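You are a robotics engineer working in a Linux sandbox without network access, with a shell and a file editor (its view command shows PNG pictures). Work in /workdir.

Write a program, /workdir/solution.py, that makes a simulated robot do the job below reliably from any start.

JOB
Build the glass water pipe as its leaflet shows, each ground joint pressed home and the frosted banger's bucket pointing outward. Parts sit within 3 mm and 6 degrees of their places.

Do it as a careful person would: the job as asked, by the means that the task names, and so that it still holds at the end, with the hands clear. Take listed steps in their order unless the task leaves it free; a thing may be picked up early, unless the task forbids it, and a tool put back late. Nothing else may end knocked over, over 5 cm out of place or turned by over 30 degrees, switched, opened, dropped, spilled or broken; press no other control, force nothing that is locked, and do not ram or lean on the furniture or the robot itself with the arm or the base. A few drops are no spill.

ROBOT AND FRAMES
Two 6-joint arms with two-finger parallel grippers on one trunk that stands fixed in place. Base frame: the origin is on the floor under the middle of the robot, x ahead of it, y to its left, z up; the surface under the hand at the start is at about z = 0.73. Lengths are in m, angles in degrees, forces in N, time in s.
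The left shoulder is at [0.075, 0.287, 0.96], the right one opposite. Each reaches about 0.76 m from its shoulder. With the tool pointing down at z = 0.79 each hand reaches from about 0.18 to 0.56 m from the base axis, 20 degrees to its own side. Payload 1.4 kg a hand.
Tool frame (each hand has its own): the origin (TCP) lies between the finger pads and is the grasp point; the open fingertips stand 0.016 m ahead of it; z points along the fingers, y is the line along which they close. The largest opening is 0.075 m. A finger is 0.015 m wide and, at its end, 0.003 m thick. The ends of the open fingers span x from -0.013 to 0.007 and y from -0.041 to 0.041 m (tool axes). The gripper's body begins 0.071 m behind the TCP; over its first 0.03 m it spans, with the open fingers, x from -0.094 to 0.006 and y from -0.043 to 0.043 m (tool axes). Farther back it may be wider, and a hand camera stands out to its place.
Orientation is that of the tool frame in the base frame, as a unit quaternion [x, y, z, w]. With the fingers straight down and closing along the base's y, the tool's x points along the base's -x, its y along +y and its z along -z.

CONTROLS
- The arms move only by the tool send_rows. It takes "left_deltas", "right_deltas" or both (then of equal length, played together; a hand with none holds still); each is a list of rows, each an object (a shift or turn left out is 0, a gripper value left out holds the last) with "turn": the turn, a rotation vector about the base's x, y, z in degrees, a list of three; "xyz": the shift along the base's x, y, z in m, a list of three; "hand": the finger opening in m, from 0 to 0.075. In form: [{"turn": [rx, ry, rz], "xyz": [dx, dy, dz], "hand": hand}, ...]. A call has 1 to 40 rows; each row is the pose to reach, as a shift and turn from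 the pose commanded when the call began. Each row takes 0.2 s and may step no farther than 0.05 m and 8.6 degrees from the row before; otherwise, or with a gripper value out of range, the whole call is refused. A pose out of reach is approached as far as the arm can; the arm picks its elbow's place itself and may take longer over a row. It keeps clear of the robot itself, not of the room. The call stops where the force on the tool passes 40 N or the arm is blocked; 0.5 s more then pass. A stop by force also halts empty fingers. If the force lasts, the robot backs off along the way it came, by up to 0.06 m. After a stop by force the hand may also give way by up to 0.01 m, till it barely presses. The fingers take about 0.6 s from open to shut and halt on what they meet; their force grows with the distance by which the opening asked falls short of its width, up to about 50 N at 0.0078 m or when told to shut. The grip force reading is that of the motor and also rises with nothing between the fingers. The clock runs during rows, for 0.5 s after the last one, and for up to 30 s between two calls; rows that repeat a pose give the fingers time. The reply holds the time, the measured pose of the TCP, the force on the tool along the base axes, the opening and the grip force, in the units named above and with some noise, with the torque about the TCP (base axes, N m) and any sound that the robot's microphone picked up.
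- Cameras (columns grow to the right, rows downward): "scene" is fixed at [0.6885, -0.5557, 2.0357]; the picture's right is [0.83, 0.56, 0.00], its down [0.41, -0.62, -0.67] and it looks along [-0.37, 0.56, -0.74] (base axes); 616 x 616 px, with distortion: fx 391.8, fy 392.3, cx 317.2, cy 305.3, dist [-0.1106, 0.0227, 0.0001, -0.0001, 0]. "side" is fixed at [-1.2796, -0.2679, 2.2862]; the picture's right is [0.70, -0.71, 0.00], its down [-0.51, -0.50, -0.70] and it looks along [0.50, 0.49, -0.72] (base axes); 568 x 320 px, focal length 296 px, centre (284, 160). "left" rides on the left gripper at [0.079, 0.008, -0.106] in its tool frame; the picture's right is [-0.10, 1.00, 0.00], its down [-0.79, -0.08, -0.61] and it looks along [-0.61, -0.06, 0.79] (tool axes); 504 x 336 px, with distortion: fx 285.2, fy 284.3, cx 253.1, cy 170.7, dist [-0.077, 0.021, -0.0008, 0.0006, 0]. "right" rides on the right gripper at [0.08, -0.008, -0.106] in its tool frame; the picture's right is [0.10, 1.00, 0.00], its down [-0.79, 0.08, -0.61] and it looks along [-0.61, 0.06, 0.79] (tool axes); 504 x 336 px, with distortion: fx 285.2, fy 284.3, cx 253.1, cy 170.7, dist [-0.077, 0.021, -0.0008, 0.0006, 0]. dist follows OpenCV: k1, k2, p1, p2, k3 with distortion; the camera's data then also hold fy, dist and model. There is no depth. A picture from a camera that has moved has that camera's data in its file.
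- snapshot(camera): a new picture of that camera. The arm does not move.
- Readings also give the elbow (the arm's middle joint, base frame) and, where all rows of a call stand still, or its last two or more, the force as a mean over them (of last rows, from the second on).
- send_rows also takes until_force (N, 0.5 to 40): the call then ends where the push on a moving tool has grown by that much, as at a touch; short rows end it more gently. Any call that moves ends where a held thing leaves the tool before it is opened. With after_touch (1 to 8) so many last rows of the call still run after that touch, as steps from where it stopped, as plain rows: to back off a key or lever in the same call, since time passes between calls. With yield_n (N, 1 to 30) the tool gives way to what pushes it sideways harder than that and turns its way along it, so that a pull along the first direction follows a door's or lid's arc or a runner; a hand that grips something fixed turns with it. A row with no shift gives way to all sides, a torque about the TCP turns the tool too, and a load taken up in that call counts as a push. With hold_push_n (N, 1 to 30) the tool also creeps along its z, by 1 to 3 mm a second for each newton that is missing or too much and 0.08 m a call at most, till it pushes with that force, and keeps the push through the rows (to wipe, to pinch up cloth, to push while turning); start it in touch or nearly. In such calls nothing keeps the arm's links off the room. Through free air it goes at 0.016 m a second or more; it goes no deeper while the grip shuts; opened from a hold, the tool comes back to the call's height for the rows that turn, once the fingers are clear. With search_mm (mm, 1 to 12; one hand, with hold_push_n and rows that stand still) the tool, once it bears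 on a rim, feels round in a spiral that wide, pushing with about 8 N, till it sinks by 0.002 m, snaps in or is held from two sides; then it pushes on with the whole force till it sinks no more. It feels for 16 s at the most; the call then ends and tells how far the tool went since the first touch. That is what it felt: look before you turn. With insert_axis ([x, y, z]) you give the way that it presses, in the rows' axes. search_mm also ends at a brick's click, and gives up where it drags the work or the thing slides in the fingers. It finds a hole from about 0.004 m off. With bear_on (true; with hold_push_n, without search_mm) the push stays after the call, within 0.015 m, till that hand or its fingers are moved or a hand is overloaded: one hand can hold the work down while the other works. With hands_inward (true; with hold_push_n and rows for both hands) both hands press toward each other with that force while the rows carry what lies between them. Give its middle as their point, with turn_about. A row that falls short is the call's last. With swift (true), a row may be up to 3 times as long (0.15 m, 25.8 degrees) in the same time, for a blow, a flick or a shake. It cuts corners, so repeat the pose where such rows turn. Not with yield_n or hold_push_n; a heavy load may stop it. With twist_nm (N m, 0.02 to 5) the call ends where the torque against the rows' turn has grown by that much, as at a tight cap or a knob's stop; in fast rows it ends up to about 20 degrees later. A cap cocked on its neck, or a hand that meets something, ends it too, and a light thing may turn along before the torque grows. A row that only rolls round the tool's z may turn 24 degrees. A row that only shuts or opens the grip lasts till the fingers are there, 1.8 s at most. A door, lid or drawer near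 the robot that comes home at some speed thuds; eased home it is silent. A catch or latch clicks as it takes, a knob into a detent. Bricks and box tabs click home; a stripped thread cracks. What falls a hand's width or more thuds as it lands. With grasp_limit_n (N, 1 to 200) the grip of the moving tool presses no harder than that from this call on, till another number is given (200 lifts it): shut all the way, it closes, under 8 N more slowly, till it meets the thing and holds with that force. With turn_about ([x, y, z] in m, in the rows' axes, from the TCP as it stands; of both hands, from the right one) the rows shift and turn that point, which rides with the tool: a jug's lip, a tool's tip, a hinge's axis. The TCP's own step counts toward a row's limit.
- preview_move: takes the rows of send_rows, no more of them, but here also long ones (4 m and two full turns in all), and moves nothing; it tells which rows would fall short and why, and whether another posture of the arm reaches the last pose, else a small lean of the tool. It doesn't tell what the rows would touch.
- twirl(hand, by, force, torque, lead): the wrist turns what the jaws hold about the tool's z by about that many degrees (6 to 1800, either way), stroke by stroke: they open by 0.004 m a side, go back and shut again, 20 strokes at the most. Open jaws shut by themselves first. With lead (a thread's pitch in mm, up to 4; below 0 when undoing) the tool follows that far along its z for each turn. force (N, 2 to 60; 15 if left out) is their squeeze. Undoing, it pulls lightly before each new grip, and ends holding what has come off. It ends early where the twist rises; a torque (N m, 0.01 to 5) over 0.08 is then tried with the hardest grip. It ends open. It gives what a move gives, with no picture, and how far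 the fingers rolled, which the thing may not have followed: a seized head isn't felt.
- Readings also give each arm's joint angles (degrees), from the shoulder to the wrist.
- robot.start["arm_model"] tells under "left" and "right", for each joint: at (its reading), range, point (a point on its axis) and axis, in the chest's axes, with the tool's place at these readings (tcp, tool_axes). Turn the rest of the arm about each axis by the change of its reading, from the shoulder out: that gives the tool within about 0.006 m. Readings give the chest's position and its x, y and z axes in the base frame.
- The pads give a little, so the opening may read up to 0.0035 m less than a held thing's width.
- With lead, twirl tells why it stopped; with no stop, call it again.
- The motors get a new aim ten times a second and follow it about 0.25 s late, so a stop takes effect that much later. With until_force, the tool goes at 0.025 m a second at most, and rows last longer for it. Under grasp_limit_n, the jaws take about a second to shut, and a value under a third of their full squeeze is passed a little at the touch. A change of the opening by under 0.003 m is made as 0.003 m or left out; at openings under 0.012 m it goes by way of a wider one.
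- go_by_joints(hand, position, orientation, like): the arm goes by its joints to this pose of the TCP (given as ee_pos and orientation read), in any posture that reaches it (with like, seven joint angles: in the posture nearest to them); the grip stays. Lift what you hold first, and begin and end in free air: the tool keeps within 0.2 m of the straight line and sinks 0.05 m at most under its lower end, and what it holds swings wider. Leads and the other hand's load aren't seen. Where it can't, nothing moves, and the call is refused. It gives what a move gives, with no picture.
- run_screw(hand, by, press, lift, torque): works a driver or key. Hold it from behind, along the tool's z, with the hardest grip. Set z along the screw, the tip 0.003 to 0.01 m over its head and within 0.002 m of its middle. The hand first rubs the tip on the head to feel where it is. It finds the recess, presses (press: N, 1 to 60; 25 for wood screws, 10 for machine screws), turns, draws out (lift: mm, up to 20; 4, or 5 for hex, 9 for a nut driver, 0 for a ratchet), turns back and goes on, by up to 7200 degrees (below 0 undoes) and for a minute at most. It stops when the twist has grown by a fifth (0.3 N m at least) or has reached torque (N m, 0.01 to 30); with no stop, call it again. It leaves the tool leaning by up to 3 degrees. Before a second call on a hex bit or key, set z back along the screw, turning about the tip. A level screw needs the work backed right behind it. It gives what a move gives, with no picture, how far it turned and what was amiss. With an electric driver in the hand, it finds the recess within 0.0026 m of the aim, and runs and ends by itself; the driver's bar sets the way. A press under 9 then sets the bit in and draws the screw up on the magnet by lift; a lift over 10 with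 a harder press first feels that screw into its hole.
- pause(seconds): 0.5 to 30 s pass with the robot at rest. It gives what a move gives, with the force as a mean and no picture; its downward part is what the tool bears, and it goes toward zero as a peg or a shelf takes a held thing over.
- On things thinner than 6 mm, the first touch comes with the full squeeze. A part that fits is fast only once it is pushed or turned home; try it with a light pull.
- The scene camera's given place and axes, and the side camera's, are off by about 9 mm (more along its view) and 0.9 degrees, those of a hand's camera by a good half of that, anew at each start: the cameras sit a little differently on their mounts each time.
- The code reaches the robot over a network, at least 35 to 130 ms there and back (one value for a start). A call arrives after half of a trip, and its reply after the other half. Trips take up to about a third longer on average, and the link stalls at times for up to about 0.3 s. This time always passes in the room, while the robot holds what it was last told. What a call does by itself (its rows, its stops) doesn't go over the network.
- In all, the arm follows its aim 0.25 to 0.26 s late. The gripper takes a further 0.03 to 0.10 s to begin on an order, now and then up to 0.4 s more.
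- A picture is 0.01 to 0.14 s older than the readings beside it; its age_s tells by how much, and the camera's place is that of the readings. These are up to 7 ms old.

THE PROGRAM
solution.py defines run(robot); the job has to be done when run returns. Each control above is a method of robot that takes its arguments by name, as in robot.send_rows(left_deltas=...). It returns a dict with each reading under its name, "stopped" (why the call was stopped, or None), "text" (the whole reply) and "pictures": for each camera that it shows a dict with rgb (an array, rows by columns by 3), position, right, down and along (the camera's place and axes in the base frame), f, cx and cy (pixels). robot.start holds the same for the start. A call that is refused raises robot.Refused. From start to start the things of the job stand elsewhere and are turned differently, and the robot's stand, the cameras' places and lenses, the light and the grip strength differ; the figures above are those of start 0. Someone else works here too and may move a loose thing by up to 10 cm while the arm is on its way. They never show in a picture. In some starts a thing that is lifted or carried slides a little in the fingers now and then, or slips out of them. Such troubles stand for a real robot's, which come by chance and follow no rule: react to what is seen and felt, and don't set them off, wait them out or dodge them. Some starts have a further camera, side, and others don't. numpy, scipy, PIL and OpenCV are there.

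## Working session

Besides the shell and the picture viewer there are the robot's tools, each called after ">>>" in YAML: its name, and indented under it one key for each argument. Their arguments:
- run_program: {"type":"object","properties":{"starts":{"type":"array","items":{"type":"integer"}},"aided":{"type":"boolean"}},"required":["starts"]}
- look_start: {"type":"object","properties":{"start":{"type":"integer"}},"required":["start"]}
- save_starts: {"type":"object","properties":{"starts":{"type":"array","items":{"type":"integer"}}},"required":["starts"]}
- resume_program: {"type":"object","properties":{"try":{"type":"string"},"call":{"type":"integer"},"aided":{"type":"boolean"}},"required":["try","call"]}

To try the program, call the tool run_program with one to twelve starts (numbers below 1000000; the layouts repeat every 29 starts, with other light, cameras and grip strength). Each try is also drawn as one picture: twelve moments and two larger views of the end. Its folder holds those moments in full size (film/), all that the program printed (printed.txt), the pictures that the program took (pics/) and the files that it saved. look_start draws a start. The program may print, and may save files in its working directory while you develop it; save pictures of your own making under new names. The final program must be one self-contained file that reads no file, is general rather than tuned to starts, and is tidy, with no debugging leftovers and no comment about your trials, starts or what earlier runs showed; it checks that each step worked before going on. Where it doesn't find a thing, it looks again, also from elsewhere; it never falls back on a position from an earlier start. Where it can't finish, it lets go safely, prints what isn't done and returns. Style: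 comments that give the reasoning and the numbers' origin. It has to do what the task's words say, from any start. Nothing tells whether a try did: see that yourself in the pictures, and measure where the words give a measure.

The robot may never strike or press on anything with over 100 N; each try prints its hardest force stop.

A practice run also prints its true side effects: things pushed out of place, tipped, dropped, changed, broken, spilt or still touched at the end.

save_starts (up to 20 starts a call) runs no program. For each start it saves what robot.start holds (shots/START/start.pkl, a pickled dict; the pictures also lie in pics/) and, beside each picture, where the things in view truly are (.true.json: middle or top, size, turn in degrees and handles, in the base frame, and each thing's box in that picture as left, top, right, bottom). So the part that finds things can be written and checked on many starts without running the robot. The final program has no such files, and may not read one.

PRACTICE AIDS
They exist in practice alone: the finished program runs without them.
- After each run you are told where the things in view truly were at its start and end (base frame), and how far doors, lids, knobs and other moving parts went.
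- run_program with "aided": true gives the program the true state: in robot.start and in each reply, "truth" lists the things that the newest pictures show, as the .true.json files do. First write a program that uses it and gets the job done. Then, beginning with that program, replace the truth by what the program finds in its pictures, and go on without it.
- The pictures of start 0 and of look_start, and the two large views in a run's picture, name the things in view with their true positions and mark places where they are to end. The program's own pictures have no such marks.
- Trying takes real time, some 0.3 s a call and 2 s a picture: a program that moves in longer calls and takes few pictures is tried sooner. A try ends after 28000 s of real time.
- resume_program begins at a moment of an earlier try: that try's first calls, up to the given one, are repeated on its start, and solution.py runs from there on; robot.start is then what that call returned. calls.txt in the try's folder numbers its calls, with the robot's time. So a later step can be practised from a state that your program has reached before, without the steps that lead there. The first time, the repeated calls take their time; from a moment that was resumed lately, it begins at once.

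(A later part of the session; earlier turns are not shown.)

>>> run_program:
  starts: [1106,1114,1115,1121,1123,1124,1127,1128,1105,1110,1111,1112]
  aided: true

```text
start 1106: the program ran to its end; ended at 616 s after 401 calls; force stops 0; side effects: none; picture: runs/019_start1106/film.png
truly, at the start (base frame, m): honeycomb diffuser middle [0.408, 0.209, 0.757], turned -88.0 degrees; honeycomb diffuser middle [0.418, -0.293, 0.757], turned -102.0 degrees; banger liner middle [0.447, -0.16, 0.752], turned -102.0 degrees; bubble cap middle [0.433, -0.226, 0.771], turned -102.0 degrees; bowl lid middle [0.405, 0.277, 0.764], turned -88.0 degrees; long downstem middle [0.532, 0.214, 0.774], turned -88.0 degrees; reclaim catcher middle [0.568, -0.186, 0.771], turned -102.0 degrees; blue chamber middle [0.539, -0.319, 0.778], turned -102.0 degrees; small ash catcher middle [0.529, 0.282, 0.777], turned -88.0 degrees; frosted banger middle [0.503, -0.197, 0.765], turned -102.0 degrees; short downstem middle [0.491, 0.435, 0.741], turned 162.0 degrees; green chamber middle [0.527, 0.35, 0.778], turned -88.0 degrees; round bowl middle [0.467, 0.279, 0.762], turned -88.0 degrees; straight mouthpiece middle [0.554, -0.253, 0.787], turned -102.0 degrees; first bamboo rack middle [0.467, 0.279, 0.744], turned -88.0 degrees; second bamboo rack middle [0.493, -0.24, 0.744], turned -102.0 degrees
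truly, at the end (base frame, m): honeycomb diffuser middle [0.418, -0.293, 0.757], turned -102.0 degrees; banger liner middle [0.447, -0.16, 0.752], turned -102.0 degrees; bubble cap middle [0.433, -0.226, 0.771], turned -102.0 degrees; bowl lid middle [0.405, 0.277, 0.764], turned -88.0 degrees; long downstem middle [0.498, 0.1, 0.793], turned -98.0 degrees; reclaim catcher middle [0.498, -0.06, 0.821], turned -59.0 degrees; blue chamber middle [0.498, 0.02, 0.835], turned -117.0 degrees; small ash catcher middle [0.498, 0.1, 0.852], turned -104.0 degrees; frosted banger middle [0.331, 0.119, 0.743], turned -102.0 degrees; short downstem middle [0.491, 0.435, 0.741], turned 162.0 degrees; green chamber middle [0.527, 0.35, 0.778], turned -88.0 degrees; round bowl middle [0.467, 0.279, 0.762], turned -88.0 degrees; straight mouthpiece middle [0.554, -0.253, 0.787], turned -102.0 degrees; first bamboo rack middle [0.467, 0.279, 0.744], turned -88.0 degrees; second bamboo rack middle [0.493, -0.239, 0.744], turned -102.0 degrees
305 frosted banger: it does not go down into its socket
368 frosted banger: it is not where it was
376 frosted banger: it is not where it was
384 frosted banger: it is not where it was
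392 frosted banger: it is not where it was
400 frosted banger: it is not where it was
401 left ['frosted banger', 'second diffuser', 'banger liner', 'short downstem', 'green chamber', 'bubble cap', 'round bowl', 'bowl lid', 'straight mouthpiece'] clock 615 cpu 128 real 1766 pics 138

start 1114: the program ran to its end; ended at 819 s after 591 calls; force stops 0; side effects: none; picture: runs/019_start1114/film.png
truly, at the start (base frame, m): honeycomb diffuser middle [0.351, 0.208, 0.757], turned -89.0 degrees; honeycomb diffuser middle [0.39, -0.372, 0.757], turned -91.0 degrees; banger liner middle [0.392, -0.236, 0.752], turned -91.0 degrees; bubble cap middle [0.391, -0.304, 0.771], turned -91.0 degrees; bowl lid middle [0.349, 0.276, 0.764], turned -89.0 degrees; long downstem middle [0.475, 0.211, 0.774], turned -89.0 degrees; reclaim catcher middle [0.516, -0.237, 0.771], turned -91.0 degrees; blue chamber middle [0.514, -0.373, 0.778], turned -91.0 degrees; small ash catcher middle [0.473, 0.279, 0.777], turned -89.0 degrees; frosted banger middle [0.454, -0.261, 0.765], turned -91.0 degrees; short downstem middle [0.435, 0.131, 0.741], turned 156.0 degrees; green chamber middle [0.472, 0.347, 0.778], turned -89.0 degrees; round bowl middle [0.411, 0.277, 0.762], turned -89.0 degrees; straight mouthpiece middle [0.515, -0.305, 0.787], turned -91.0 degrees; pipe base middle [0.448, -0.03, 0.772], turned -90.0 degrees; first bamboo rack middle [0.411, 0.277, 0.744], turned -89.0 degrees
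truly, at the end (base frame, m): banger liner middle [0.449, -0.154, 0.881], turned -88.0 degrees; bubble cap middle [0.449, -0.153, 0.911], turned -69.0 degrees; bowl lid middle [0.45, 0.05, 0.95], turned -54.0 degrees; long downstem middle [0.451, 0.05, 0.793], turned -119.0 degrees; reclaim catcher middle [0.449, -0.11, 0.821], turned -64.0 degrees; blue chamber middle [0.45, -0.03, 0.835], turned -15.0 degrees; small ash catcher middle [0.451, 0.05, 0.852], turned -119.0 degrees; frosted banger middle [0.448, -0.135, 0.861], turned -91.0 degrees; short downstem middle [0.451, 0.05, 0.884], turned 146.0 degrees; green chamber middle [0.45, -0.03, 0.895], turned -139.0 degrees; round bowl middle [0.451, 0.05, 0.92], turned -118.0 degrees; straight mouthpiece middle [0.45, -0.03, 0.964], turned -58.0 degrees; first bamboo rack middle [0.411, 0.277, 0.744], turned -89.0 degrees; second bamboo rack middle [0.453, -0.305, 0.744], turned -91.0 degrees; pipe base middle [0.45, -0.03, 0.772], turned -91.0 degrees
591 left [] clock 819 cpu 89 real 2377 pics 188

start 1115: the program ran to its end; ended at 821 s after 600 calls; force stops 0; side effects: none; picture: runs/019_start1115/film.png
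truly, at the start (base frame, m): honeycomb diffuser middle [0.383, 0.332, 0.757], turned -76.0 degrees; honeycomb diffuser middle [0.448, -0.242, 0.757], turned -81.0 degrees; banger liner middle [0.426, -0.108, 0.752], turned -81.0 degrees; bubble cap middle [0.437, -0.175, 0.771], turned -81.0 degrees; bowl lid middle [0.366, 0.398, 0.764], turned -76.0 degrees; long downstem middle [0.515, 0.321, 0.77], turned -93.0 degrees; reclaim catcher middle [0.548, -0.088, 0.771], turned -81.0 degrees; blue chamber middle [0.571, -0.222, 0.778], turned -81.0 degrees; small ash catcher middle [0.487, 0.427, 0.777], turned -76.0 degrees; frosted banger middle [0.491, -0.122, 0.765], turned -81.0 degrees; short downstem middle [0.443, 0.346, 0.766], turned -76.0 degrees; green chamber middle [0.47, 0.493, 0.778], turned -76.0 degrees; round bowl middle [0.426, 0.412, 0.762], turned -76.0 degrees; straight mouthpiece middle [0.56, -0.155, 0.787], turned -81.0 degrees; first bamboo rack middle [0.427, 0.412, 0.744], turned -76.0 degrees; second bamboo rack middle [0.498, -0.165, 0.744], turned -81.0 degrees
truly, at the end (base frame, m): banger liner middle [0.499, -0.004, 0.881], turned -78.0 degrees; bubble cap middle [0.499, -0.003, 0.911], turned -69.0 degrees; bowl lid middle [0.499, 0.199, 0.95], turned -111.0 degrees; long downstem middle [0.499, 0.2, 0.793], turned -116.0 degrees; reclaim catcher middle [0.499, 0.04, 0.821], turned -47.0 degrees; blue chamber middle [0.499, 0.12, 0.835], turned -49.0 degrees; small ash catcher middle [0.499, 0.2, 0.852], turned -100.0 degrees; frosted banger middle [0.499, 0.015, 0.861], turned -91.0 degrees; short downstem middle [0.499, 0.2, 0.884], turned -96.0 degrees; green chamber middle [0.499, 0.12, 0.895], turned -123.0 degrees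; round bowl middle [0.499, 0.2, 0.92], turned -104.0 degrees; straight mouthpiece middle [0.499, 0.12, 0.964], turned -59.0 degrees; first bamboo rack middle [0.426, 0.412, 0.744], turned -76.0 degrees; second bamboo rack middle [0.497, -0.164, 0.744], turned -81.0 degrees; pipe base middle [0.499, 0.12, 0.772], turned -90.0 degrees
600 left [] clock 821 cpu 101 real 2495 pics 191

start 1121: the program ran to its end; ended at 837 s after 597 calls; force stops 0; side effects: none; picture: runs/019_start1121/film.png
truly, at the start (base frame, m): honeycomb diffuser middle [0.285, 0.303, 0.757], turned -87.0 degrees; honeycomb diffuser middle [0.346, -0.28, 0.757], turned -88.0 degrees; banger liner middle [0.341, -0.144, 0.752], turned -88.0 degrees; bubble cap middle [0.344, -0.212, 0.771], turned -88.0 degrees; bowl lid middle [0.281, 0.371, 0.764], turned -87.0 degrees; long downstem middle [0.409, 0.311, 0.774], turned -87.0 degrees; reclaim catcher middle [0.281, -0.027, 0.745], turned 0.0 degrees; blue chamber middle [0.47, -0.275, 0.778], turned -88.0 degrees; small ash catcher middle [0.405, 0.379, 0.777], turned -87.0 degrees; frosted banger middle [0.404, -0.166, 0.765], turned -88.0 degrees; short downstem middle [0.347, 0.307, 0.766], turned -87.0 degrees; green chamber middle [0.401, 0.446, 0.778], turned -87.0 degrees; round bowl middle [0.343, 0.375, 0.762], turned -87.0 degrees; straight mouthpiece middle [0.467, -0.207, 0.787], turned -88.0 degrees; second bamboo rack middle [0.405, -0.209, 0.744], turned -88.0 degrees; pipe base middle [0.398, 0.07, 0.772], turned -90.0 degrees
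truly, at the end (base frame, m): banger liner middle [0.4, -0.054, 0.881], turned -48.0 degrees; bubble cap middle [0.4, -0.054, 0.911], turned -75.0 degrees; bowl lid middle [0.399, 0.149, 0.95], turned -24.0 degrees; long downstem middle [0.398, 0.149, 0.793], turned -115.0 degrees; reclaim catcher middle [0.399, -0.011, 0.821], turned 164.0 degrees; blue chamber middle [0.399, 0.069, 0.835], turned -54.0 degrees; small ash catcher middle [0.398, 0.149, 0.852], turned -116.0 degrees; frosted banger middle [0.399, -0.035, 0.861], turned -90.0 degrees; short downstem middle [0.398, 0.149, 0.884], turned -111.0 degrees; green chamber middle [0.399, 0.069, 0.895], turned -141.0 degrees; round bowl middle [0.398, 0.149, 0.92], turned -132.0 degrees; straight mouthpiece middle [0.399, 0.069, 0.964], turned -43.0 degrees; first bamboo rack middle [0.343, 0.375, 0.744], turned -87.0 degrees; second bamboo rack middle [0.405, -0.21, 0.744], turned -88.0 degrees; pipe base middle [0.399, 0.069, 0.772], turned -90.0 degrees; teal t-shirt middle [0.601, -0.482, 0.774], its own corners (two of the hem, then the upper outer ends) [[0.593, -0.388, 0.733], [0.62, -0.492, 0.732], [0.472, -0.401, 0.742], [0.66, -0.413, 0.731]], the middle of its top edge [0.569, -0.592, 0.734], 12% lying open
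597 left [] clock 836 cpu 104 real 2331 pics 195

start 1123: the program ran to its end; ended at 887 s after 645 calls; force stops 0; side effects: none; picture: runs/019_start1123/film.png
truly, at the start (base frame, m): honeycomb diffuser middle [0.407, 0.293, 0.757], turned -78.0 degrees; honeycomb diffuser middle [0.423, -0.257, 0.757], turned -91.0 degrees; banger liner middle [0.425, -0.121, 0.752], turned -91.0 degrees; bubble cap middle [0.424, -0.189, 0.771], turned -91.0 degrees; bowl lid middle [0.393, 0.359, 0.764], turned -78.0 degrees; long downstem middle [0.528, 0.319, 0.774], turned -78.0 degrees; reclaim catcher middle [0.549, -0.124, 0.771], turned -91.0 degrees; blue chamber middle [0.547, -0.26, 0.778], turned -91.0 degrees; small ash catcher middle [0.514, 0.385, 0.777], turned -78.0 degrees; frosted banger middle [0.487, -0.147, 0.765], turned -91.0 degrees; short downstem middle [0.597, 0.202, 0.741], turned -43.0 degrees; green chamber middle [0.499, 0.452, 0.778], turned -78.0 degrees; round bowl middle [0.453, 0.372, 0.762], turned -78.0 degrees; straight mouthpiece middle [0.548, -0.192, 0.787], turned -91.0 degrees; first bamboo rack middle [0.453, 0.372, 0.744], turned -78.0 degrees; second bamboo rack middle [0.486, -0.191, 0.744], turned -91.0 degrees
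truly, at the end (base frame, m): banger liner middle [0.498, -0.052, 0.881], turned -89.0 degrees; bubble cap middle [0.498, -0.052, 0.911], turned -81.0 degrees; bowl lid middle [0.499, 0.15, 0.95], turned -126.0 degrees; long downstem middle [0.499, 0.151, 0.793], turned -92.0 degrees; reclaim catcher middle [0.498, -0.009, 0.821], turned -57.0 degrees; blue chamber middle [0.499, 0.071, 0.835], turned -56.0 degrees; small ash catcher middle [0.499, 0.151, 0.852], turned -107.0 degrees; frosted banger middle [0.498, -0.034, 0.861], turned -91.0 degrees; short downstem middle [0.499, 0.151, 0.884], turned -114.0 degrees; green chamber middle [0.499, 0.071, 0.895], turned -129.0 degrees; round bowl middle [0.499, 0.151, 0.92], turned -113.0 degrees; straight mouthpiece middle [0.499, 0.071, 0.964], turned -64.0 degrees; first bamboo rack middle [0.453, 0.373, 0.744], turned -78.0 degrees; second bamboo rack middle [0.486, -0.191, 0.744], turned -91.0 degrees; pipe base middle [0.499, 0.071, 0.772], turned -90.0 degrees
645 left [] clock 886 cpu 88 real 2555 pics 196

start 1124: the program ran to its end; ended at 876 s after 625 calls; force stops 0; side effects: none; picture: runs/019_start1124/film.png
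truly, at the start (base frame, m): honeycomb diffuser middle [0.427, 0.229, 0.757], turned -87.0 degrees; honeycomb diffuser middle [0.458, -0.322, 0.757], turned -74.0 degrees; banger liner middle [0.422, -0.191, 0.752], turned -74.0 degrees; bubble cap middle [0.44, -0.257, 0.771], turned -74.0 degrees; bowl lid middle [0.423, 0.297, 0.764], turned -87.0 degrees; long downstem middle [0.412, 0.405, 0.77], turned 23.0 degrees; reclaim catcher middle [0.541, -0.158, 0.771], turned -74.0 degrees; blue chamber middle [0.577, -0.289, 0.778], turned -74.0 degrees; small ash catcher middle [0.547, 0.304, 0.777], turned -87.0 degrees; frosted banger middle [0.488, -0.198, 0.765], turned -74.0 degrees; short downstem middle [0.496, 0.167, 0.741], turned -164.0 degrees; green chamber middle [0.543, 0.372, 0.778], turned -87.0 degrees; round bowl middle [0.485, 0.301, 0.762], turned -86.0 degrees; straight mouthpiece middle [0.559, -0.224, 0.787], turned -74.0 degrees; first bamboo rack middle [0.485, 0.301, 0.744], turned -87.0 degrees; second bamboo rack middle [0.499, -0.24, 0.744], turned -74.0 degrees
truly, at the end (base frame, m): banger liner middle [0.499, -0.103, 0.881], turned -77.0 degrees; bubble cap middle [0.499, -0.102, 0.911], turned -66.0 degrees; bowl lid middle [0.503, 0.1, 0.95], turned -107.0 degrees; long downstem middle [0.502, 0.1, 0.793], turned -12.0 degrees; reclaim catcher middle [0.5, -0.06, 0.821], turned -57.0 degrees; blue chamber middle [0.501, 0.02, 0.835], turned 22.0 degrees; small ash catcher middle [0.502, 0.1, 0.852], turned -116.0 degrees; frosted banger middle [0.499, -0.085, 0.861], turned -91.0 degrees; short downstem middle [0.502, 0.1, 0.884], turned 156.0 degrees; green chamber middle [0.501, 0.02, 0.895], turned -130.0 degrees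; round bowl middle [0.502, 0.1, 0.92], turned -113.0 degrees; straight mouthpiece middle [0.501, 0.02, 0.964], turned -50.0 degrees; first bamboo rack middle [0.485, 0.301, 0.744], turned -87.0 degrees; second bamboo rack middle [0.499, -0.24, 0.744], turned -74.0 degrees
625 left [] clock 876 cpu 93 real 2491 pics 199

start 1127: the program ran to its end; ended at 874 s after 644 calls; force stops 0; side effects: none; picture: runs/019_start1127/film.png
truly, at the start (base frame, m): honeycomb diffuser middle [0.366, 0.277, 0.757], turned -90.0 degrees; honeycomb diffuser middle [0.394, -0.28, 0.757], turned -87.0 degrees; banger liner middle [0.387, -0.144, 0.752], turned -87.0 degrees; bubble cap middle [0.391, -0.212, 0.771], turned -87.0 degrees; bowl lid middle [0.366, 0.345, 0.764], turned -90.0 degrees; long downstem middle [0.379, 0.473, 0.74], turned 117.0 degrees; reclaim catcher middle [0.511, -0.138, 0.771], turned -87.0 degrees; blue chamber middle [0.518, -0.274, 0.778], turned -87.0 degrees; small ash catcher middle [0.49, 0.345, 0.777], turned -90.0 degrees; frosted banger middle [0.451, -0.166, 0.765], turned -87.0 degrees; short downstem middle [0.428, 0.277, 0.766], turned -90.0 degrees; green chamber middle [0.49, 0.413, 0.778], turned -90.0 degrees; round bowl middle [0.295, 0.413, 0.742], turned 135.0 degrees; straight mouthpiece middle [0.515, -0.206, 0.787], turned -87.0 degrees; second bamboo rack middle [0.453, -0.209, 0.744], turned -87.0 degrees; first bamboo rack middle [0.428, 0.345, 0.744], turned -90.0 degrees
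truly, at the end (base frame, m): banger liner middle [0.449, -0.053, 0.881], turned -90.0 degrees; bubble cap middle [0.45, -0.053, 0.911], turned -61.0 degrees; bowl lid middle [0.449, 0.15, 0.95], turned -126.0 degrees; long downstem middle [0.449, 0.15, 0.793], turned -178.0 degrees; reclaim catcher middle [0.448, -0.01, 0.821], turned -46.0 degrees; blue chamber middle [0.448, 0.07, 0.835], turned -59.0 degrees; small ash catcher middle [0.449, 0.15, 0.852], turned -118.0 degrees; frosted banger middle [0.448, -0.034, 0.861], turned -90.0 degrees; short downstem middle [0.449, 0.15, 0.884], turned -111.0 degrees; green chamber middle [0.448, 0.07, 0.895], turned -140.0 degrees; round bowl middle [0.449, 0.15, 0.92], turned -117.0 degrees; straight mouthpiece middle [0.448, 0.07, 0.964], turned -53.0 degrees; first bamboo rack middle [0.428, 0.345, 0.744], turned -90.0 degrees; second bamboo rack middle [0.453, -0.209, 0.744], turned -87.0 degrees; pipe base middle [0.448, 0.07, 0.772], turned -90.0 degrees
644 left [] clock 873 cpu 107 real 2620 pics 210

start 1128: the program ran to its end; ended at 941 s after 717 calls; force stops 0; side effects: none; picture: runs/019_start1128/film.png
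truly, at the start (base frame, m): honeycomb diffuser middle [0.416, 0.327, 0.757], turned -90.0 degrees; honeycomb diffuser middle [0.416, -0.223, 0.757], turned -90.0 degrees; banger liner middle [0.416, -0.087, 0.752], turned -90.0 degrees; bubble cap middle [0.416, -0.155, 0.771], turned -90.0 degrees; bowl lid middle [0.416, 0.395, 0.764], turned -90.0 degrees; long downstem middle [0.353, 0.268, 0.74], turned 123.0 degrees; reclaim catcher middle [0.54, -0.087, 0.771], turned -90.0 degrees; blue chamber middle [0.54, -0.223, 0.778], turned -90.0 degrees; small ash catcher middle [0.54, 0.395, 0.777], turned -90.0 degrees; frosted banger middle [0.478, -0.111, 0.765], turned -90.0 degrees; short downstem middle [0.323, 0.521, 0.741], turned -148.0 degrees; green chamber middle [0.54, 0.463, 0.778], turned -90.0 degrees; round bowl middle [0.478, 0.395, 0.762], turned -90.0 degrees; straight mouthpiece middle [0.54, -0.155, 0.787], turned -90.0 degrees; pipe base middle [0.498, 0.12, 0.772], turned -90.0 degrees; first bamboo rack middle [0.478, 0.395, 0.744], turned -90.0 degrees
truly, at the end (base frame, m): banger liner middle [0.504, -0.004, 0.881], turned -94.0 degrees; bubble cap middle [0.504, -0.004, 0.911], turned -71.0 degrees; bowl lid middle [0.5, 0.2, 0.95], turned -126.0 degrees; long downstem middle [0.5, 0.2, 0.793], turned -170.0 degrees; reclaim catcher middle [0.499, 0.04, 0.821], turned -55.0 degrees; blue chamber middle [0.5, 0.12, 0.835], turned -61.0 degrees; small ash catcher middle [0.5, 0.2, 0.852], turned -114.0 degrees; frosted banger middle [0.501, 0.016, 0.861], turned -85.0 degrees; short downstem middle [0.5, 0.2, 0.884], turned -150.0 degrees; green chamber middle [0.5, 0.12, 0.895], turned -129.0 degrees; round bowl middle [0.5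, 0.2, 0.92], turned -115.0 degrees; straight mouthpiece middle [0.5, 0.12, 0.964], turned -68.0 degrees; first bamboo rack middle [0.478, 0.395, 0.744], turned -90.0 degrees; second bamboo rack middle [0.478, -0.155, 0.744], turned -90.0 degrees; pipe base middle [0.5, 0.12, 0.772], turned -90.0 degrees
717 left [] clock 941 cpu 114 real 2697 pics 237

start 1105: the program ran to its end; ended at 735 s after 549 calls; force stops 0; side effects: none; picture: runs/019_start1105/film.png
truly, at the start (base frame, m): honeycomb diffuser middle [0.377, 0.239, 0.757], turned -77.0 degrees; honeycomb diffuser middle [0.384, -0.273, 0.757], turned -97.0 degrees; banger liner middle [0.399, -0.138, 0.752], turned -97.0 degrees; bubble cap middle [0.391, -0.206, 0.771], turned -97.0 degrees; bowl lid middle [0.361, 0.305, 0.764], turned -77.0 degrees; long downstem middle [0.497, 0.268, 0.774], turned -77.0 degrees; reclaim catcher middle [0.523, -0.153, 0.771], turned -97.0 degrees; blue chamber middle [0.507, -0.288, 0.778], turned -97.0 degrees; small ash catcher middle [0.482, 0.334, 0.777], turned -77.0 degrees; frosted banger middle [0.458, -0.17, 0.765], turned -97.0 degrees; short downstem middle [0.437, 0.253, 0.766], turned -77.0 degrees; green chamber middle [0.466, 0.4, 0.778], turned -77.0 degrees; round bowl middle [0.421, 0.32, 0.762], turned -77.0 degrees; straight mouthpiece middle [0.515, -0.22, 0.787], turned -97.0 degrees; second bamboo rack middle [0.453, -0.213, 0.744], turned -97.0 degrees; first bamboo rack middle [0.421, 0.32, 0.744], turned -77.0 degrees
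truly, at the end (base frame, m): banger liner middle [0.449, -0.054, 0.881], turned -72.0 degrees; bubble cap middle [0.449, -0.054, 0.911], turned -77.0 degrees; bowl lid middle [0.449, 0.15, 0.95], turned -100.0 degrees; long downstem middle [0.448, 0.15, 0.793], turned -90.0 degrees; reclaim catcher middle [0.448, -0.01, 0.821], turned -41.0 degrees; blue chamber middle [0.448, 0.07, 0.835], turned -49.0 degrees; small ash catcher middle [0.448, 0.15, 0.852], turned -105.0 degrees; frosted banger middle [0.448, -0.035, 0.861], turned -90.0 degrees; short downstem middle [0.448, 0.15, 0.884], turned -87.0 degrees; green chamber middle [0.448, 0.07, 0.895], turned -131.0 degrees; round bowl middle [0.448, 0.15, 0.92], turned -96.0 degrees; straight mouthpiece middle [0.448, 0.07, 0.964], turned -62.0 degrees; first bamboo rack middle [0.421, 0.32, 0.744], turned -77.0 degrees; second bamboo rack middle [0.453, -0.213, 0.744], turned -97.0 degrees; pipe base middle [0.448, 0.07, 0.772], turned -90.0 degrees
549 left [] clock 735 cpu 87 real 2274 pics 177

start 1110: the program ran to its end; ended at 1046 s after 728 calls; force stops 0; side effects: none; picture: runs/019_start1110/film.png
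truly, at the start (base frame, m): honeycomb diffuser middle [0.433, 0.263, 0.757], turned -77.0 degrees; honeycomb diffuser middle [0.418, -0.253, 0.757], turned -95.0 degrees; banger liner middle [0.43, -0.118, 0.752], turned -95.0 degrees; bubble cap middle [0.424, -0.186, 0.771], turned -95.0 degrees; bowl lid middle [0.418, 0.329, 0.764], turned -77.0 degrees; long downstem middle [0.554, 0.29, 0.774], turned -77.0 degrees; reclaim catcher middle [0.554, -0.13, 0.771], turned -95.0 degrees; blue chamber middle [0.541, -0.265, 0.778], turned -95.0 degrees; small ash catcher middle [0.538, 0.357, 0.777], turned -77.0 degrees; frosted banger middle [0.49, -0.148, 0.765], turned -95.0 degrees; short downstem middle [0.493, 0.277, 0.766], turned -77.0 degrees; green chamber middle [0.523, 0.423, 0.778], turned -77.0 degrees; round bowl middle [0.478, 0.343, 0.762], turned -77.0 degrees; straight mouthpiece middle [0.547, -0.197, 0.787], turned -95.0 degrees; first bamboo rack middle [0.478, 0.343, 0.744], turned -77.0 degrees; second bamboo rack middle [0.486, -0.191, 0.744], turned -95.0 degrees
truly, at the end (base frame, m): banger liner middle [0.499, -0.054, 0.881], turned -86.0 degrees; bubble cap middle [0.499, -0.054, 0.911], turned -74.0 degrees; bowl lid middle [0.499, 0.15, 0.95], turned -88.0 degrees; long downstem middle [0.498, 0.15, 0.793], turned -94.0 degrees; reclaim catcher middle [0.499, -0.01, 0.821], turned -58.0 degrees; blue chamber middle [0.498, 0.07, 0.835], turned 26.0 degrees; small ash catcher middle [0.498, 0.15, 0.852], turned -107.0 degrees; frosted banger middle [0.499, -0.035, 0.861], turned -90.0 degrees; short downstem middle [0.498, 0.15, 0.884], turned -92.0 degrees; green chamber middle [0.498, 0.07, 0.895], turned -125.0 degrees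; round bowl middle [0.498, 0.15, 0.92], turned -96.0 degrees; straight mouthpiece middle [0.498, 0.07, 0.964], turned -68.0 degrees; first bamboo rack middle [0.478, 0.343, 0.744], turned -77.0 degrees; second bamboo rack middle [0.486, -0.192, 0.744], turned -95.0 degrees; pipe base middle [0.498, 0.07, 0.772], turned -90.0 degrees
145 blue chamber: the arm was stopped
728 left [] clock 1046 cpu 122 real 2870 pics 231

start 1111: the program ran to its end; ended at 882 s after 663 calls; force stops 0; side effects: none; picture: runs/019_start1111/film.png
truly, at the start (base frame, m): honeycomb diffuser middle [0.39, 0.238, 0.757], turned -91.0 degrees; honeycomb diffuser middle [0.367, -0.299, 0.757], turned -91.0 degrees; banger liner middle [0.369, -0.163, 0.752], turned -91.0 degrees; bubble cap middle [0.368, -0.231, 0.771], turned -91.0 degrees; bowl lid middle [0.392, 0.306, 0.764], turned -91.0 degrees; long downstem middle [0.514, 0.235, 0.774], turned -91.0 degrees; reclaim catcher middle [0.493, -0.165, 0.771], turned -91.0 degrees; blue chamber middle [0.491, -0.301, 0.778], turned -91.0 degrees; small ash catcher middle [0.516, 0.303, 0.777], turned -91.0 degrees; frosted banger middle [0.431, -0.189, 0.765], turned -91.0 degrees; short downstem middle [0.452, 0.236, 0.766], turned -91.0 degrees; green chamber middle [0.517, 0.371, 0.778], turned -91.0 degrees; round bowl middle [0.454, 0.304, 0.762], turned -91.0 degrees; straight mouthpiece middle [0.492, -0.233, 0.787], turned -91.0 degrees; second bamboo rack middle [0.43, -0.232, 0.744], turned -91.0 degrees; pipe base middle [0.448, 0.02, 0.772], turned -90.0 degrees
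truly, at the end (base frame, m): banger liner middle [0.448, -0.103, 0.881], turned -50.0 degrees; bubble cap middle [0.448, -0.103, 0.911], turned -80.0 degrees; bowl lid middle [0.45, 0.1, 0.95], turned -120.0 degrees; long downstem middle [0.449, 0.1, 0.793], turned -111.0 degrees; reclaim catcher middle [0.449, -0.06, 0.821], turned -120.0 degrees; blue chamber middle [0.449, 0.02, 0.835], turned 10.0 degrees; small ash catcher middle [0.449, 0.1, 0.852], turned -126.0 degrees; frosted banger middle [0.448, -0.084, 0.861], turned -92.0 degrees; short downstem middle [0.449, 0.1, 0.884], turned -111.0 degrees; green chamber middle [0.449, 0.02, 0.895], turned 117.0 degrees; round bowl middle [0.449, 0.1, 0.92], turned -120.0 degrees; straight mouthpiece middle [0.449, 0.02, 0.964], turned -56.0 degrees; first bamboo rack middle [0.453, 0.304, 0.744], turned -91.0 degrees; second bamboo rack middle [0.429, -0.232, 0.744], turned -91.0 degrees; pipe base middle [0.449, 0.02, 0.772], turned -90.0 degrees
59 reclaim catcher: the fingers did not close on it as planned
186 frosted banger: the fingers did not close on it as planned
419 green chamber: the arm was stopped
663 left [] clock 882 cpu 132 real 2506 pics 221

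start 1112: the program ran to its end; ended at 1108 s after 738 calls; force stops 0; side effects: none; picture: runs/019_start1112/film.png
truly, at the start (base frame, m): honeycomb diffuser middle [0.422, 0.194, 0.757], turned -85.0 degrees; honeycomb diffuser middle [0.451, -0.303, 0.757], turned -88.0 degrees; banger liner middle [0.445, -0.167, 0.752], turned -88.0 degrees; bubble cap middle [0.448, -0.235, 0.771], turned -88.0 degrees; bowl lid middle [0.416, 0.261, 0.764], turned -85.0 degrees; long downstem middle [0.546, 0.205, 0.774], turned -85.0 degrees; reclaim catcher middle [0.569, -0.162, 0.771], turned -88.0 degrees; blue chamber middle [0.575, -0.298, 0.778], turned -88.0 degrees; small ash catcher middle [0.539, 0.273, 0.777], turned -85.0 degrees; frosted banger middle [0.508, -0.189, 0.765], turned -88.0 degrees; short downstem middle [0.484, 0.199, 0.766], turned -85.0 degrees; green chamber middle [0.533, 0.341, 0.778], turned -85.0 degrees; round bowl middle [0.477, 0.267, 0.762], turned -85.0 degrees; straight mouthpiece middle [0.572, -0.23, 0.787], turned -88.0 degrees; first bamboo rack middle [0.477, 0.267, 0.744], turned -85.0 degrees; pipe base middle [0.498, 0.02, 0.772], turned -90.0 degrees
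truly, at the end (base frame, m): banger liner middle [0.499, -0.103, 0.881], turned -50.0 degrees; bubble cap middle [0.499, -0.102, 0.911], turned -81.0 degrees; bowl lid middle [0.5, 0.1, 0.95], turned -127.0 degrees; long downstem middle [0.5, 0.1, 0.793], turned -100.0 degrees; reclaim catcher middle [0.499, -0.06, 0.821], turned -68.0 degrees; blue chamber middle [0.499, 0.02, 0.835], turned 21.0 degrees; small ash catcher middle [0.5, 0.1, 0.852], turned -116.0 degrees; frosted banger middle [0.499, -0.084, 0.861], turned -91.0 degrees; short downstem middle [0.5, 0.1, 0.884], turned -84.0 degrees; green chamber middle [0.499, 0.02, 0.895], turned -127.0 degrees; round bowl middle [0.5, 0.1, 0.92], turned -96.0 degrees; straight mouthpiece middle [0.499, 0.02, 0.964], turned -56.0 degrees; first bamboo rack middle [0.477, 0.267, 0.744], turned -85.0 degrees; second bamboo rack middle [0.509, -0.233, 0.744], turned -87.0 degrees
441 bubble cap: it does not go down into its socket
538 banger liner: banger liner not found
713 straight mouthpiece: it has not gone home
738 left [] clock 1108 cpu 111 real 3003 pics 230
```

```bash
cd /workdir && grep -H "hard \|pressed.*\(diff\|liner\|cap\|lid\)" runs/019_*/log.txt | grep -A5 "hard True" | cut -c10-120 | head -40; awk '/===== frosted/{f=1} f' runs/019_start1106/log.txt | cut -c1-175 | head -90
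```

```text
start1112/log.txt:   0    0.0 hard True
start1112/log.txt:  48   76.7   pressed first diffuser 24 0
start1112/log.txt: 285  423.7   pressed second diffuser 15 5
start1112/log.txt: 324  477.0   pressed banger liner 18 5
start1112/log.txt: 439  637.9   pressed bubble cap 18 7
start1112/log.txt: 590  896.1   pressed bowl lid 18 8
start1114/log.txt:   0    0.0 hard True
start1114/log.txt:  44   71.0   pressed first diffuser 27 0
start1114/log.txt: 272  389.8   pressed second diffuser 29 5
start1114/log.txt: 310  438.3   pressed banger liner 18 5
start1114/log.txt: 468  658.4   pressed bubble cap 17 7
start1114/log.txt: 541  751.7   pressed bowl lid 18 8

start1123/log.txt:   0    0.0 hard True
start1123/log.txt:  47   72.9   pressed first diffuser 28 0
start1123/log.txt: 275  393.4   pressed second diffuser 16 5
start1123/log.txt: 316  444.1   pressed banger liner 18 5
start1123/log.txt: 497  692.2   pressed bubble cap 18 7
start1123/log.txt: 573  787.3   pressed bowl lid 18 8
 166  231.4 ===== frosted banger on right rack
 166  231.4   plan 6.4s right seat merit 4.12 grip [-0.0 -44.0 53.0] w 30 pick yaw -58 pitch 24 put yaw -44 pitch 25
 166  231.4   take frosted banger
 168  242.6     look r 0.1s ag 0.82 err/right rack[0.5 0.5 0.1 1.3] tilt true 0 est 0.8
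 171  245.4     look r 0.1s ag 0.72 err/right rack[0.5 0.5 0.1 1.3] tilt true 0 est 0.8
 174  248.8       play r 2 F [-0.9 -0.5  0.4] op 28.4 
 175  250.3   present frosted banger
 177  253.3     look r 0.1s ag 0.60 err/reclaim catcher[-0.3 1.8 1.3 0.7] tilt true 0 est 0.3 left [-1.5 -1.4 37.0] pag 0.83 inhand [23.3 14.1 17.0]
 177  253.3     confirm frosted banger True 0.74
 178  257.2   enter frosted banger
 180  257.2     look l+r 0.3s ag 0.52 err/reclaim catcher[-1.6 2.2 2.5 2.6] tilt true 0 est 3.2 left [1.9 -2.6 35.5] pag 0.91 inhand [22.6 14.7 18.3]
 180  257.2     confirm frosted banger True 0.52
 185  260.4     look l+r 0.3s ag 0.50 err/reclaim catcher[-2.2 1.9 2.7 2.1] tilt true 3 est 0.1 left [0.2 -0.4 29.6] pag 0.88 inhand [22.6 14.7 18.1]
 185  260.4     confirm frosted banger True 0.50
 188  263.9       settle True [-1.6 -0.9 -5.9]
 189  266.1       play r 8 F [2.8 1.5 5.1] op 28.4 
 191  266.1     look l+r 0.3s ag 0.38 err/reclaim catcher[-1.8 1.3 3.1 2.2] tilt true 3 est 0.6 left [0.1 0.3 17.3] pag 0.87 inhand [22.8 14.7 18.0]
 191  266.1     confirm frosted banger False 0.38
 195  269.0     look l+r 0.3s ag 0.41 err/reclaim catcher[-2.1 1.7 2.8 2.3] tilt true 3 est 0.6 left [1.5 1.0 35.6] pag 0.89 inhand [22.8 14.7 17.9]
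 195  269.0     confirm frosted banger False 0.41
 200  272.4     look l+r 0.3s ag 0.41 err/reclaim catcher[-1.6 1.4 1.9 2.3] tilt true 4 est 0.6 left [-0.6 0.1 27.5] pag 0.88 inhand [22.9 14.7 17.8]
 200  272.4     confirm frosted banger False 0.41
 204  277.9       play r 7 F [3.7 2.4 3.7] op 28.4 
 206  277.9     look l+r 0.3s ag 0.36 err/reclaim catcher[-1.7 1.3 2.0 3.0] tilt true 3 est 0.5 left [0.9 0.3 17.4] pag 0.88 inhand [23.0 14.6 17.7]
 206  277.9     confirm frosted banger False 0.36
 210  280.6     look l+r 0.3s ag 0.43 err/reclaim catcher[-2.0 1.0 1.7 3.0] tilt true 3 est 0.7 left [1.2 0.7 35.8] pag 0.89 inhand [23.1 14.7 17.3]
 210  280.6     confirm frosted banger False 0.43
 215  283.9     look l+r 0.3s ag 0.44 err/reclaim catcher[-2.0 1.7 1.5 3.5] tilt true 3 est 0.4 left [-2.0 -1.2 27.8] pag 0.89 inhand [23.1 14.7 17.3]
 215  283.9     confirm frosted banger False 0.44
 219  288.9       play r 6 F [2.2 1.1 4. ] op 28.4 
 221  288.9     look l+r 0.3s ag 0.45 err/reclaim catcher[-1.6 1.4 2.5 3.4] tilt true 3 est 0.1 left [-2.2 2.1 17.8] pag 0.86 inhand [23.4 14.7 17.2]
 221  288.9     confirm frosted banger False 0.45
 225  291.7     look l+r 0.3s ag 0.43 err/reclaim catcher[-2.1 1.2 2.0 3.4] tilt true 3 est 0.3 left [-1.6 2.2 29.3] pag 0.88 inhand [23.3 14.7 17.2]
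 225  291.7     confirm frosted banger False 0.43
 230  295.0     look l+r 0.3s ag 0.42 err/reclaim catcher[-1.5 1.3 1.8 3.2] tilt true 4 est 0.2 left [-1.5 0.2 27.5] pag 0.87 inhand [23.4 14.7 17.2]
 230  295.0     confirm frosted banger False 0.42
 234  300.4       play r 6 F [3.  1.3 5.1] op 28.4 
 236  300.4     look l+r 0.3s ag 0.44 err/reclaim catcher[-1.7 1.5 1.8 3.1] tilt true 4 est 0.3 left [-0.2 -0.9 17.6] pag 0.89 inhand [23.5 14.6 17.1]
 236  300.4     confirm frosted banger False 0.44
 240  303.2     look l+r 0.3s ag 0.47 err/reclaim catcher[-1.8 1.3 2.2 3.2] tilt true 4 est 0.2 left [-1.2 -1.7 29.2] pag 0.88 inhand [23.5 14.6 17.0]
 240  303.2     confirm frosted banger True 0.47
 243  306.6       settle True [1.1 0.5 4.1]
 245  306.6     look l+r 0.3s ag 0.46 err/reclaim catcher[-1.8 0.7 2.2 3.6] tilt true 4 est 0.5 left [-0.1 -2.4 24.0] pag 0.90 inhand [23.4 14.6 17.2]
 245  306.6     confirm frosted banger True 0.46
 250  309.9     look l+r 0.3s ag 0.41 err/reclaim catcher[-0.8 0.9 1.5 3.1] tilt true 4 est 0.5 left [1.0 2.8 31.1] pag 0.90 inhand [23.5 14.7 17.0]
 250  309.9     confirm frosted banger False 0.41
 254  314.9       play r 6 F [4.1 2.1 3.8] op 28.4 
 256  314.9     look l+r 0.3s ag 0.33 err/reclaim catcher[-1.3 1.4 2.2 3.1] tilt true 4 est 0.3 left [0.5 2.2 17.2] pag 0.84 inhand [23.4 14.7 17.2]
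 256  314.9     confirm frosted banger False 0.33
 260  321.6   examine base
 262  324.2     look l 0.2s ag 0.00 err[-1.9 0.2 1.5 3.9] tilt true 1 est 3.1 inhand [23.4 14.7 17.2]
 264  329.6     look l 0.2s ag 0.00 err[-2.3 0.2 1.3 3.9] tilt true 1 est 3.1 inhand [23.4 14.7 17.2]
 264  329.6   present frosted banger
 264  329.6       route right -1.2
 267  336.8     look r 0.1s ag 0.52 err/reclaim catcher[-1.4 0.7 1.9 3.2] tilt true 4 est 0.4 left [-2.5 0.0 43.6] pag 0.83 inhand [23.8 14.7 16.7]
 267  336.8     confirm frosted banger True 0.52
 268  340.8   enter frosted banger
 270  340.8     look l+r 0.3s ag 0.51 err/reclaim catcher[-1.6 0.7 1.9 3.2] tilt true 4 est 0.2 left [-2.2 -0.2 43.4] pag 0.91 inhand [23.8 14.6 16.9]
 270  340.8     confirm frosted banger True 0.51
 273  344.2       settle True [1.0 -0.8 3.2]
 275  344.2     look l+r 0.3s ag 0.47 err/reclaim catcher[-0.9 0.5 1.9 4.0] tilt true 4 est 0.7 left [-2.4 -0.0 25.4] pag 0.88 inhand [23.8 14.6 16.8]
 275  344.2     confirm frosted banger True 0.47
 279  349.5       play r 7 F [2.3 1.5 2.7] op 28.4 
 280  351.1       play r 5 F [2.6 1.3 4.8] op 28.4 
 282  351.1     look l+r 0.3s ag 0.39 err/reclaim catcher[-1.0 1.3 2.0 3.9] tilt true 4 est 0.6 left [-0.9 0.4 17.6] pag 0.90 inhand [23.9 14.6 16.7]
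 282  351.1     confirm frosted banger False 0.39
 286  353.9     look l+r 0.3s ag 0.39 err/reclaim catcher[-1.3 1.0 2.1 3.9] tilt true 4 est 0.4 left [-0.6 0.6 34.3] pag 0.92 inhand [23.9 14.6 16.7]
 286  353.9     confirm frosted banger False 0.39
 291  357.3     look l+r 0.3s ag 0.41 err/reclaim catcher[-1.7 1.1 1.8 4.2] tilt true 4 est 0.6 left [2.0 0.2 29.5] pag 0.89 inhand [23.9 14.6 16.9]
 291  357.3     confirm frosted banger False 0.41
 295  362.3       play r 6 F [0.9 0.4 3.1] op 28.4 
 296  363.9       play r 5 F [1.8 0.9 4.4] op 28.4 
 298  363.9     look l+r 0.3s ag 0.35 err/reclaim catcher[-1.2 0.2 2.7 3.8 4.0] tilt true 5 est 0.5 left [1.2 0.5 16.9] pag 0.90 inhand [24.0 14.6 16.7]
 298  363.9     confirm frosted banger False 0.35
 298  363.9   press_home frosted banger
 299  366.6       play r 6 F [2.2 0.3 6.1] op 28.4 
 300  369.2       play r 10 F [-0.8 -1.9  5.7] op 27.7 
 301  371.8       play r 10 F [ 1.6 -1.1  6.8] op 27.7 
 302  373.9       play r 8 F [ 3.6 -0.4  7.1] op 27.7 
 303  376.5   pressed frosted banger 17 3
 305  376.5     look l+r 0.3s ag 0.10 err/reclaim catcher[-9.8 5.3 15.0 30.6] tilt true 38 est 3.0 left [13.4 4.0 12.1] pag 0.89 inhand [24.0 14.6 16.7]
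 305  376.5     confirm frosted banger False 0.10
 305  376.5 PRINT frosted banger: it does not go down into its socket
 305  376.5   recover frosted banger
 307  382.0   set_down frosted banger
 309  392.4     look r 0.2s ag 0.03 err[-10.1 5.2 15.5 33.6] tilt true 39 est 0.4 inhand [24.0 14.6 16.7]
 309  392.4     confirm frosted banger False 0.03
 311  394.0     look r 0.2s ag 0.05 err[-9.1 6.0 16.4 32.8] tilt true 38 est 0.4 inhand [24.0 14.6 16.7]
 311  394.0     confirm frosted banger False 0.05
 317  404.1 ===== small ash catcher on left rack
```

```bash
cd /workdir && RAD=75 S=3 COLS=4 python3 show.py 019_start1106 "frosted banger" 171 177 179 180 184 185; awk '/===== frosted/{f=1} /===== small/{f=0} f' runs/019_start1128/log.txt | cut -c1-175 | head -40
```

```text
 251  337.6 ===== frosted banger on right rack
 251  337.6   plan 6.0s left seat merit 4.16 grip [0.0 -44.0 53.0] w 30 pick yaw -45 pitch 34 put yaw -45 pitch 35
 251  337.6   take frosted banger
 253  347.0     look l 0.1s ag 0.78 err/right rack[0.0 0.3 0.0 -0.0] tilt true 0 est 0.8
 257  350.4     look l 0.2s ag 0.62 err/right rack[-0.0 0.3 0.0 0.0] tilt true 0 est 0.8
 261  354.5       play l 2 F [-0.6  0.8  0.2] op 28.4 
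 262  356.1   present frosted banger
 264  358.8     look l 0.1s ag 0.58 err/reclaim catcher[-0.2 -1.6 -0.5 0.2] tilt true 1 est 2.5 left [-1.3 2.2 45.1] pag 0.00 inhand [26.5 14.0 13.3]
 264  358.8     confirm frosted banger True 0.58
 264  358.8     confirm base False 0.00
 265  362.8   enter frosted banger
 267  362.8     look l+r 0.3s ag 0.60 err/reclaim catcher[-0.7 -0.9 -0.2 0.6] tilt true 1 est 2.5 left [-0.6 1.5 44.8] pag 0.70 inhand [26.1 14.0 13.8]
 267  362.8     confirm frosted banger True 0.60
 272  366.3     look l+r 0.3s ag 0.56 err/reclaim catcher[-1.0 -1.4 -0.3 0.5] tilt true 3 est 0.1 left [0.2 -2.1 30.6] pag 0.73 inhand [26.1 14.0 14.1]
 272  366.3     confirm frosted banger True 0.56
 276  371.4       play l 6 F [-0.1 -0.   3.5] op 28.4 
 277  373.2       play l 6 F [-0.2 -0.3  4.5] op 28.3 
 279  373.2     look l+r 0.3s ag 0.41 err/reclaim catcher[-2.8 1.4 1.8 3.1] tilt true 1 est 2.4 left [7.8 -6.5 18.9] pag 0.75 inhand [26.5 13.9 14.4]
 279  373.2     confirm frosted banger False 0.41
 283  376.1     look l+r 0.3s ag 0.39 err/reclaim catcher[-2.6 0.7 1.5 3.0] tilt true 2 est 0.4 left [0.4 -1.1 30.8] pag 0.71 inhand [26.6 13.8 14.2]
 283  376.1     confirm frosted banger True 0.60
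 288  379.4     look l+r 0.3s ag 0.47 err/reclaim catcher[-0.6 -0.5 0.7 2.0] tilt true 3 est 0.2 left [2.6 0.2 28.7] pag 0.79 inhand [27.2 13.3 12.4]
 288  379.4     confirm frosted banger True 0.47
 291  384.5       play l 5 F [ 1.6 -0.8  3.3] op 28.1 
 292  386.1       play l 5 F [ 0.9 -0.1  4.9] op 27.9 
 294  386.1     look l+r 0.3s ag 0.34 err/reclaim catcher[-3.9 1.9 2.2 6.3] tilt true 2 est 3.7 left [13.5 -6.1 18.5] pag 0.80 inhand [27.4 13.3 12.4]
 294  386.1     confirm frosted banger False 0.34
 298  389.0     look l+r 0.3s ag 0.29 err/reclaim catcher[-3.3 1.2 2.1 6.3] tilt true 3 est 0.3 left [1.3 1.5 28.4] pag 0.75 inhand [27.5 13.2 12.2]
 298  389.0     confirm frosted banger False 0.29
 303  392.4     look l+r 0.3s ag 0.32 err/reclaim catcher[-3.4 1.3 1.9 6.4] tilt true 2 est 0.1 left [-0.5 0.3 30.3] pag 0.71 inhand [27.5 13.2 11.9]
 303  392.4     confirm frosted banger True 0.55
 308  395.7     look l+r 0.3s ag 0.50 err/reclaim catcher[-0.8 -0.4 -0.2 2.2 4.2] tilt true 5 est 0.2 left [-2.1 -0.1 28.5] pag 0.75 inhand [28.1 12.3 9.0]
 308  395.7     confirm frosted banger True 0.50
 314  400.8     look l+r 0.3s ag 0.52 err/reclaim catcher[-0.6 -0.1 -0.9 1.9 4.1] tilt true 5 est 0.3 left [-0.4 0.8 13.3] pag 0.76 inhand [28.2 12.3 8.5]
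 314  400.8     confirm frosted banger True 0.52
 314  400.8   press_home frosted banger
 316  405.1       play l 6 F [-0.  -0.2  3.2] op 27.7 
 317  406.6       play l 5 F [-0.6  0.5  4.2] op 27.7 
 319  413.8       play l 15 F [-2.6  1.6 11.1] op 27.7 heard: snap
 320  416.8   pressed frosted banger 12 4
```

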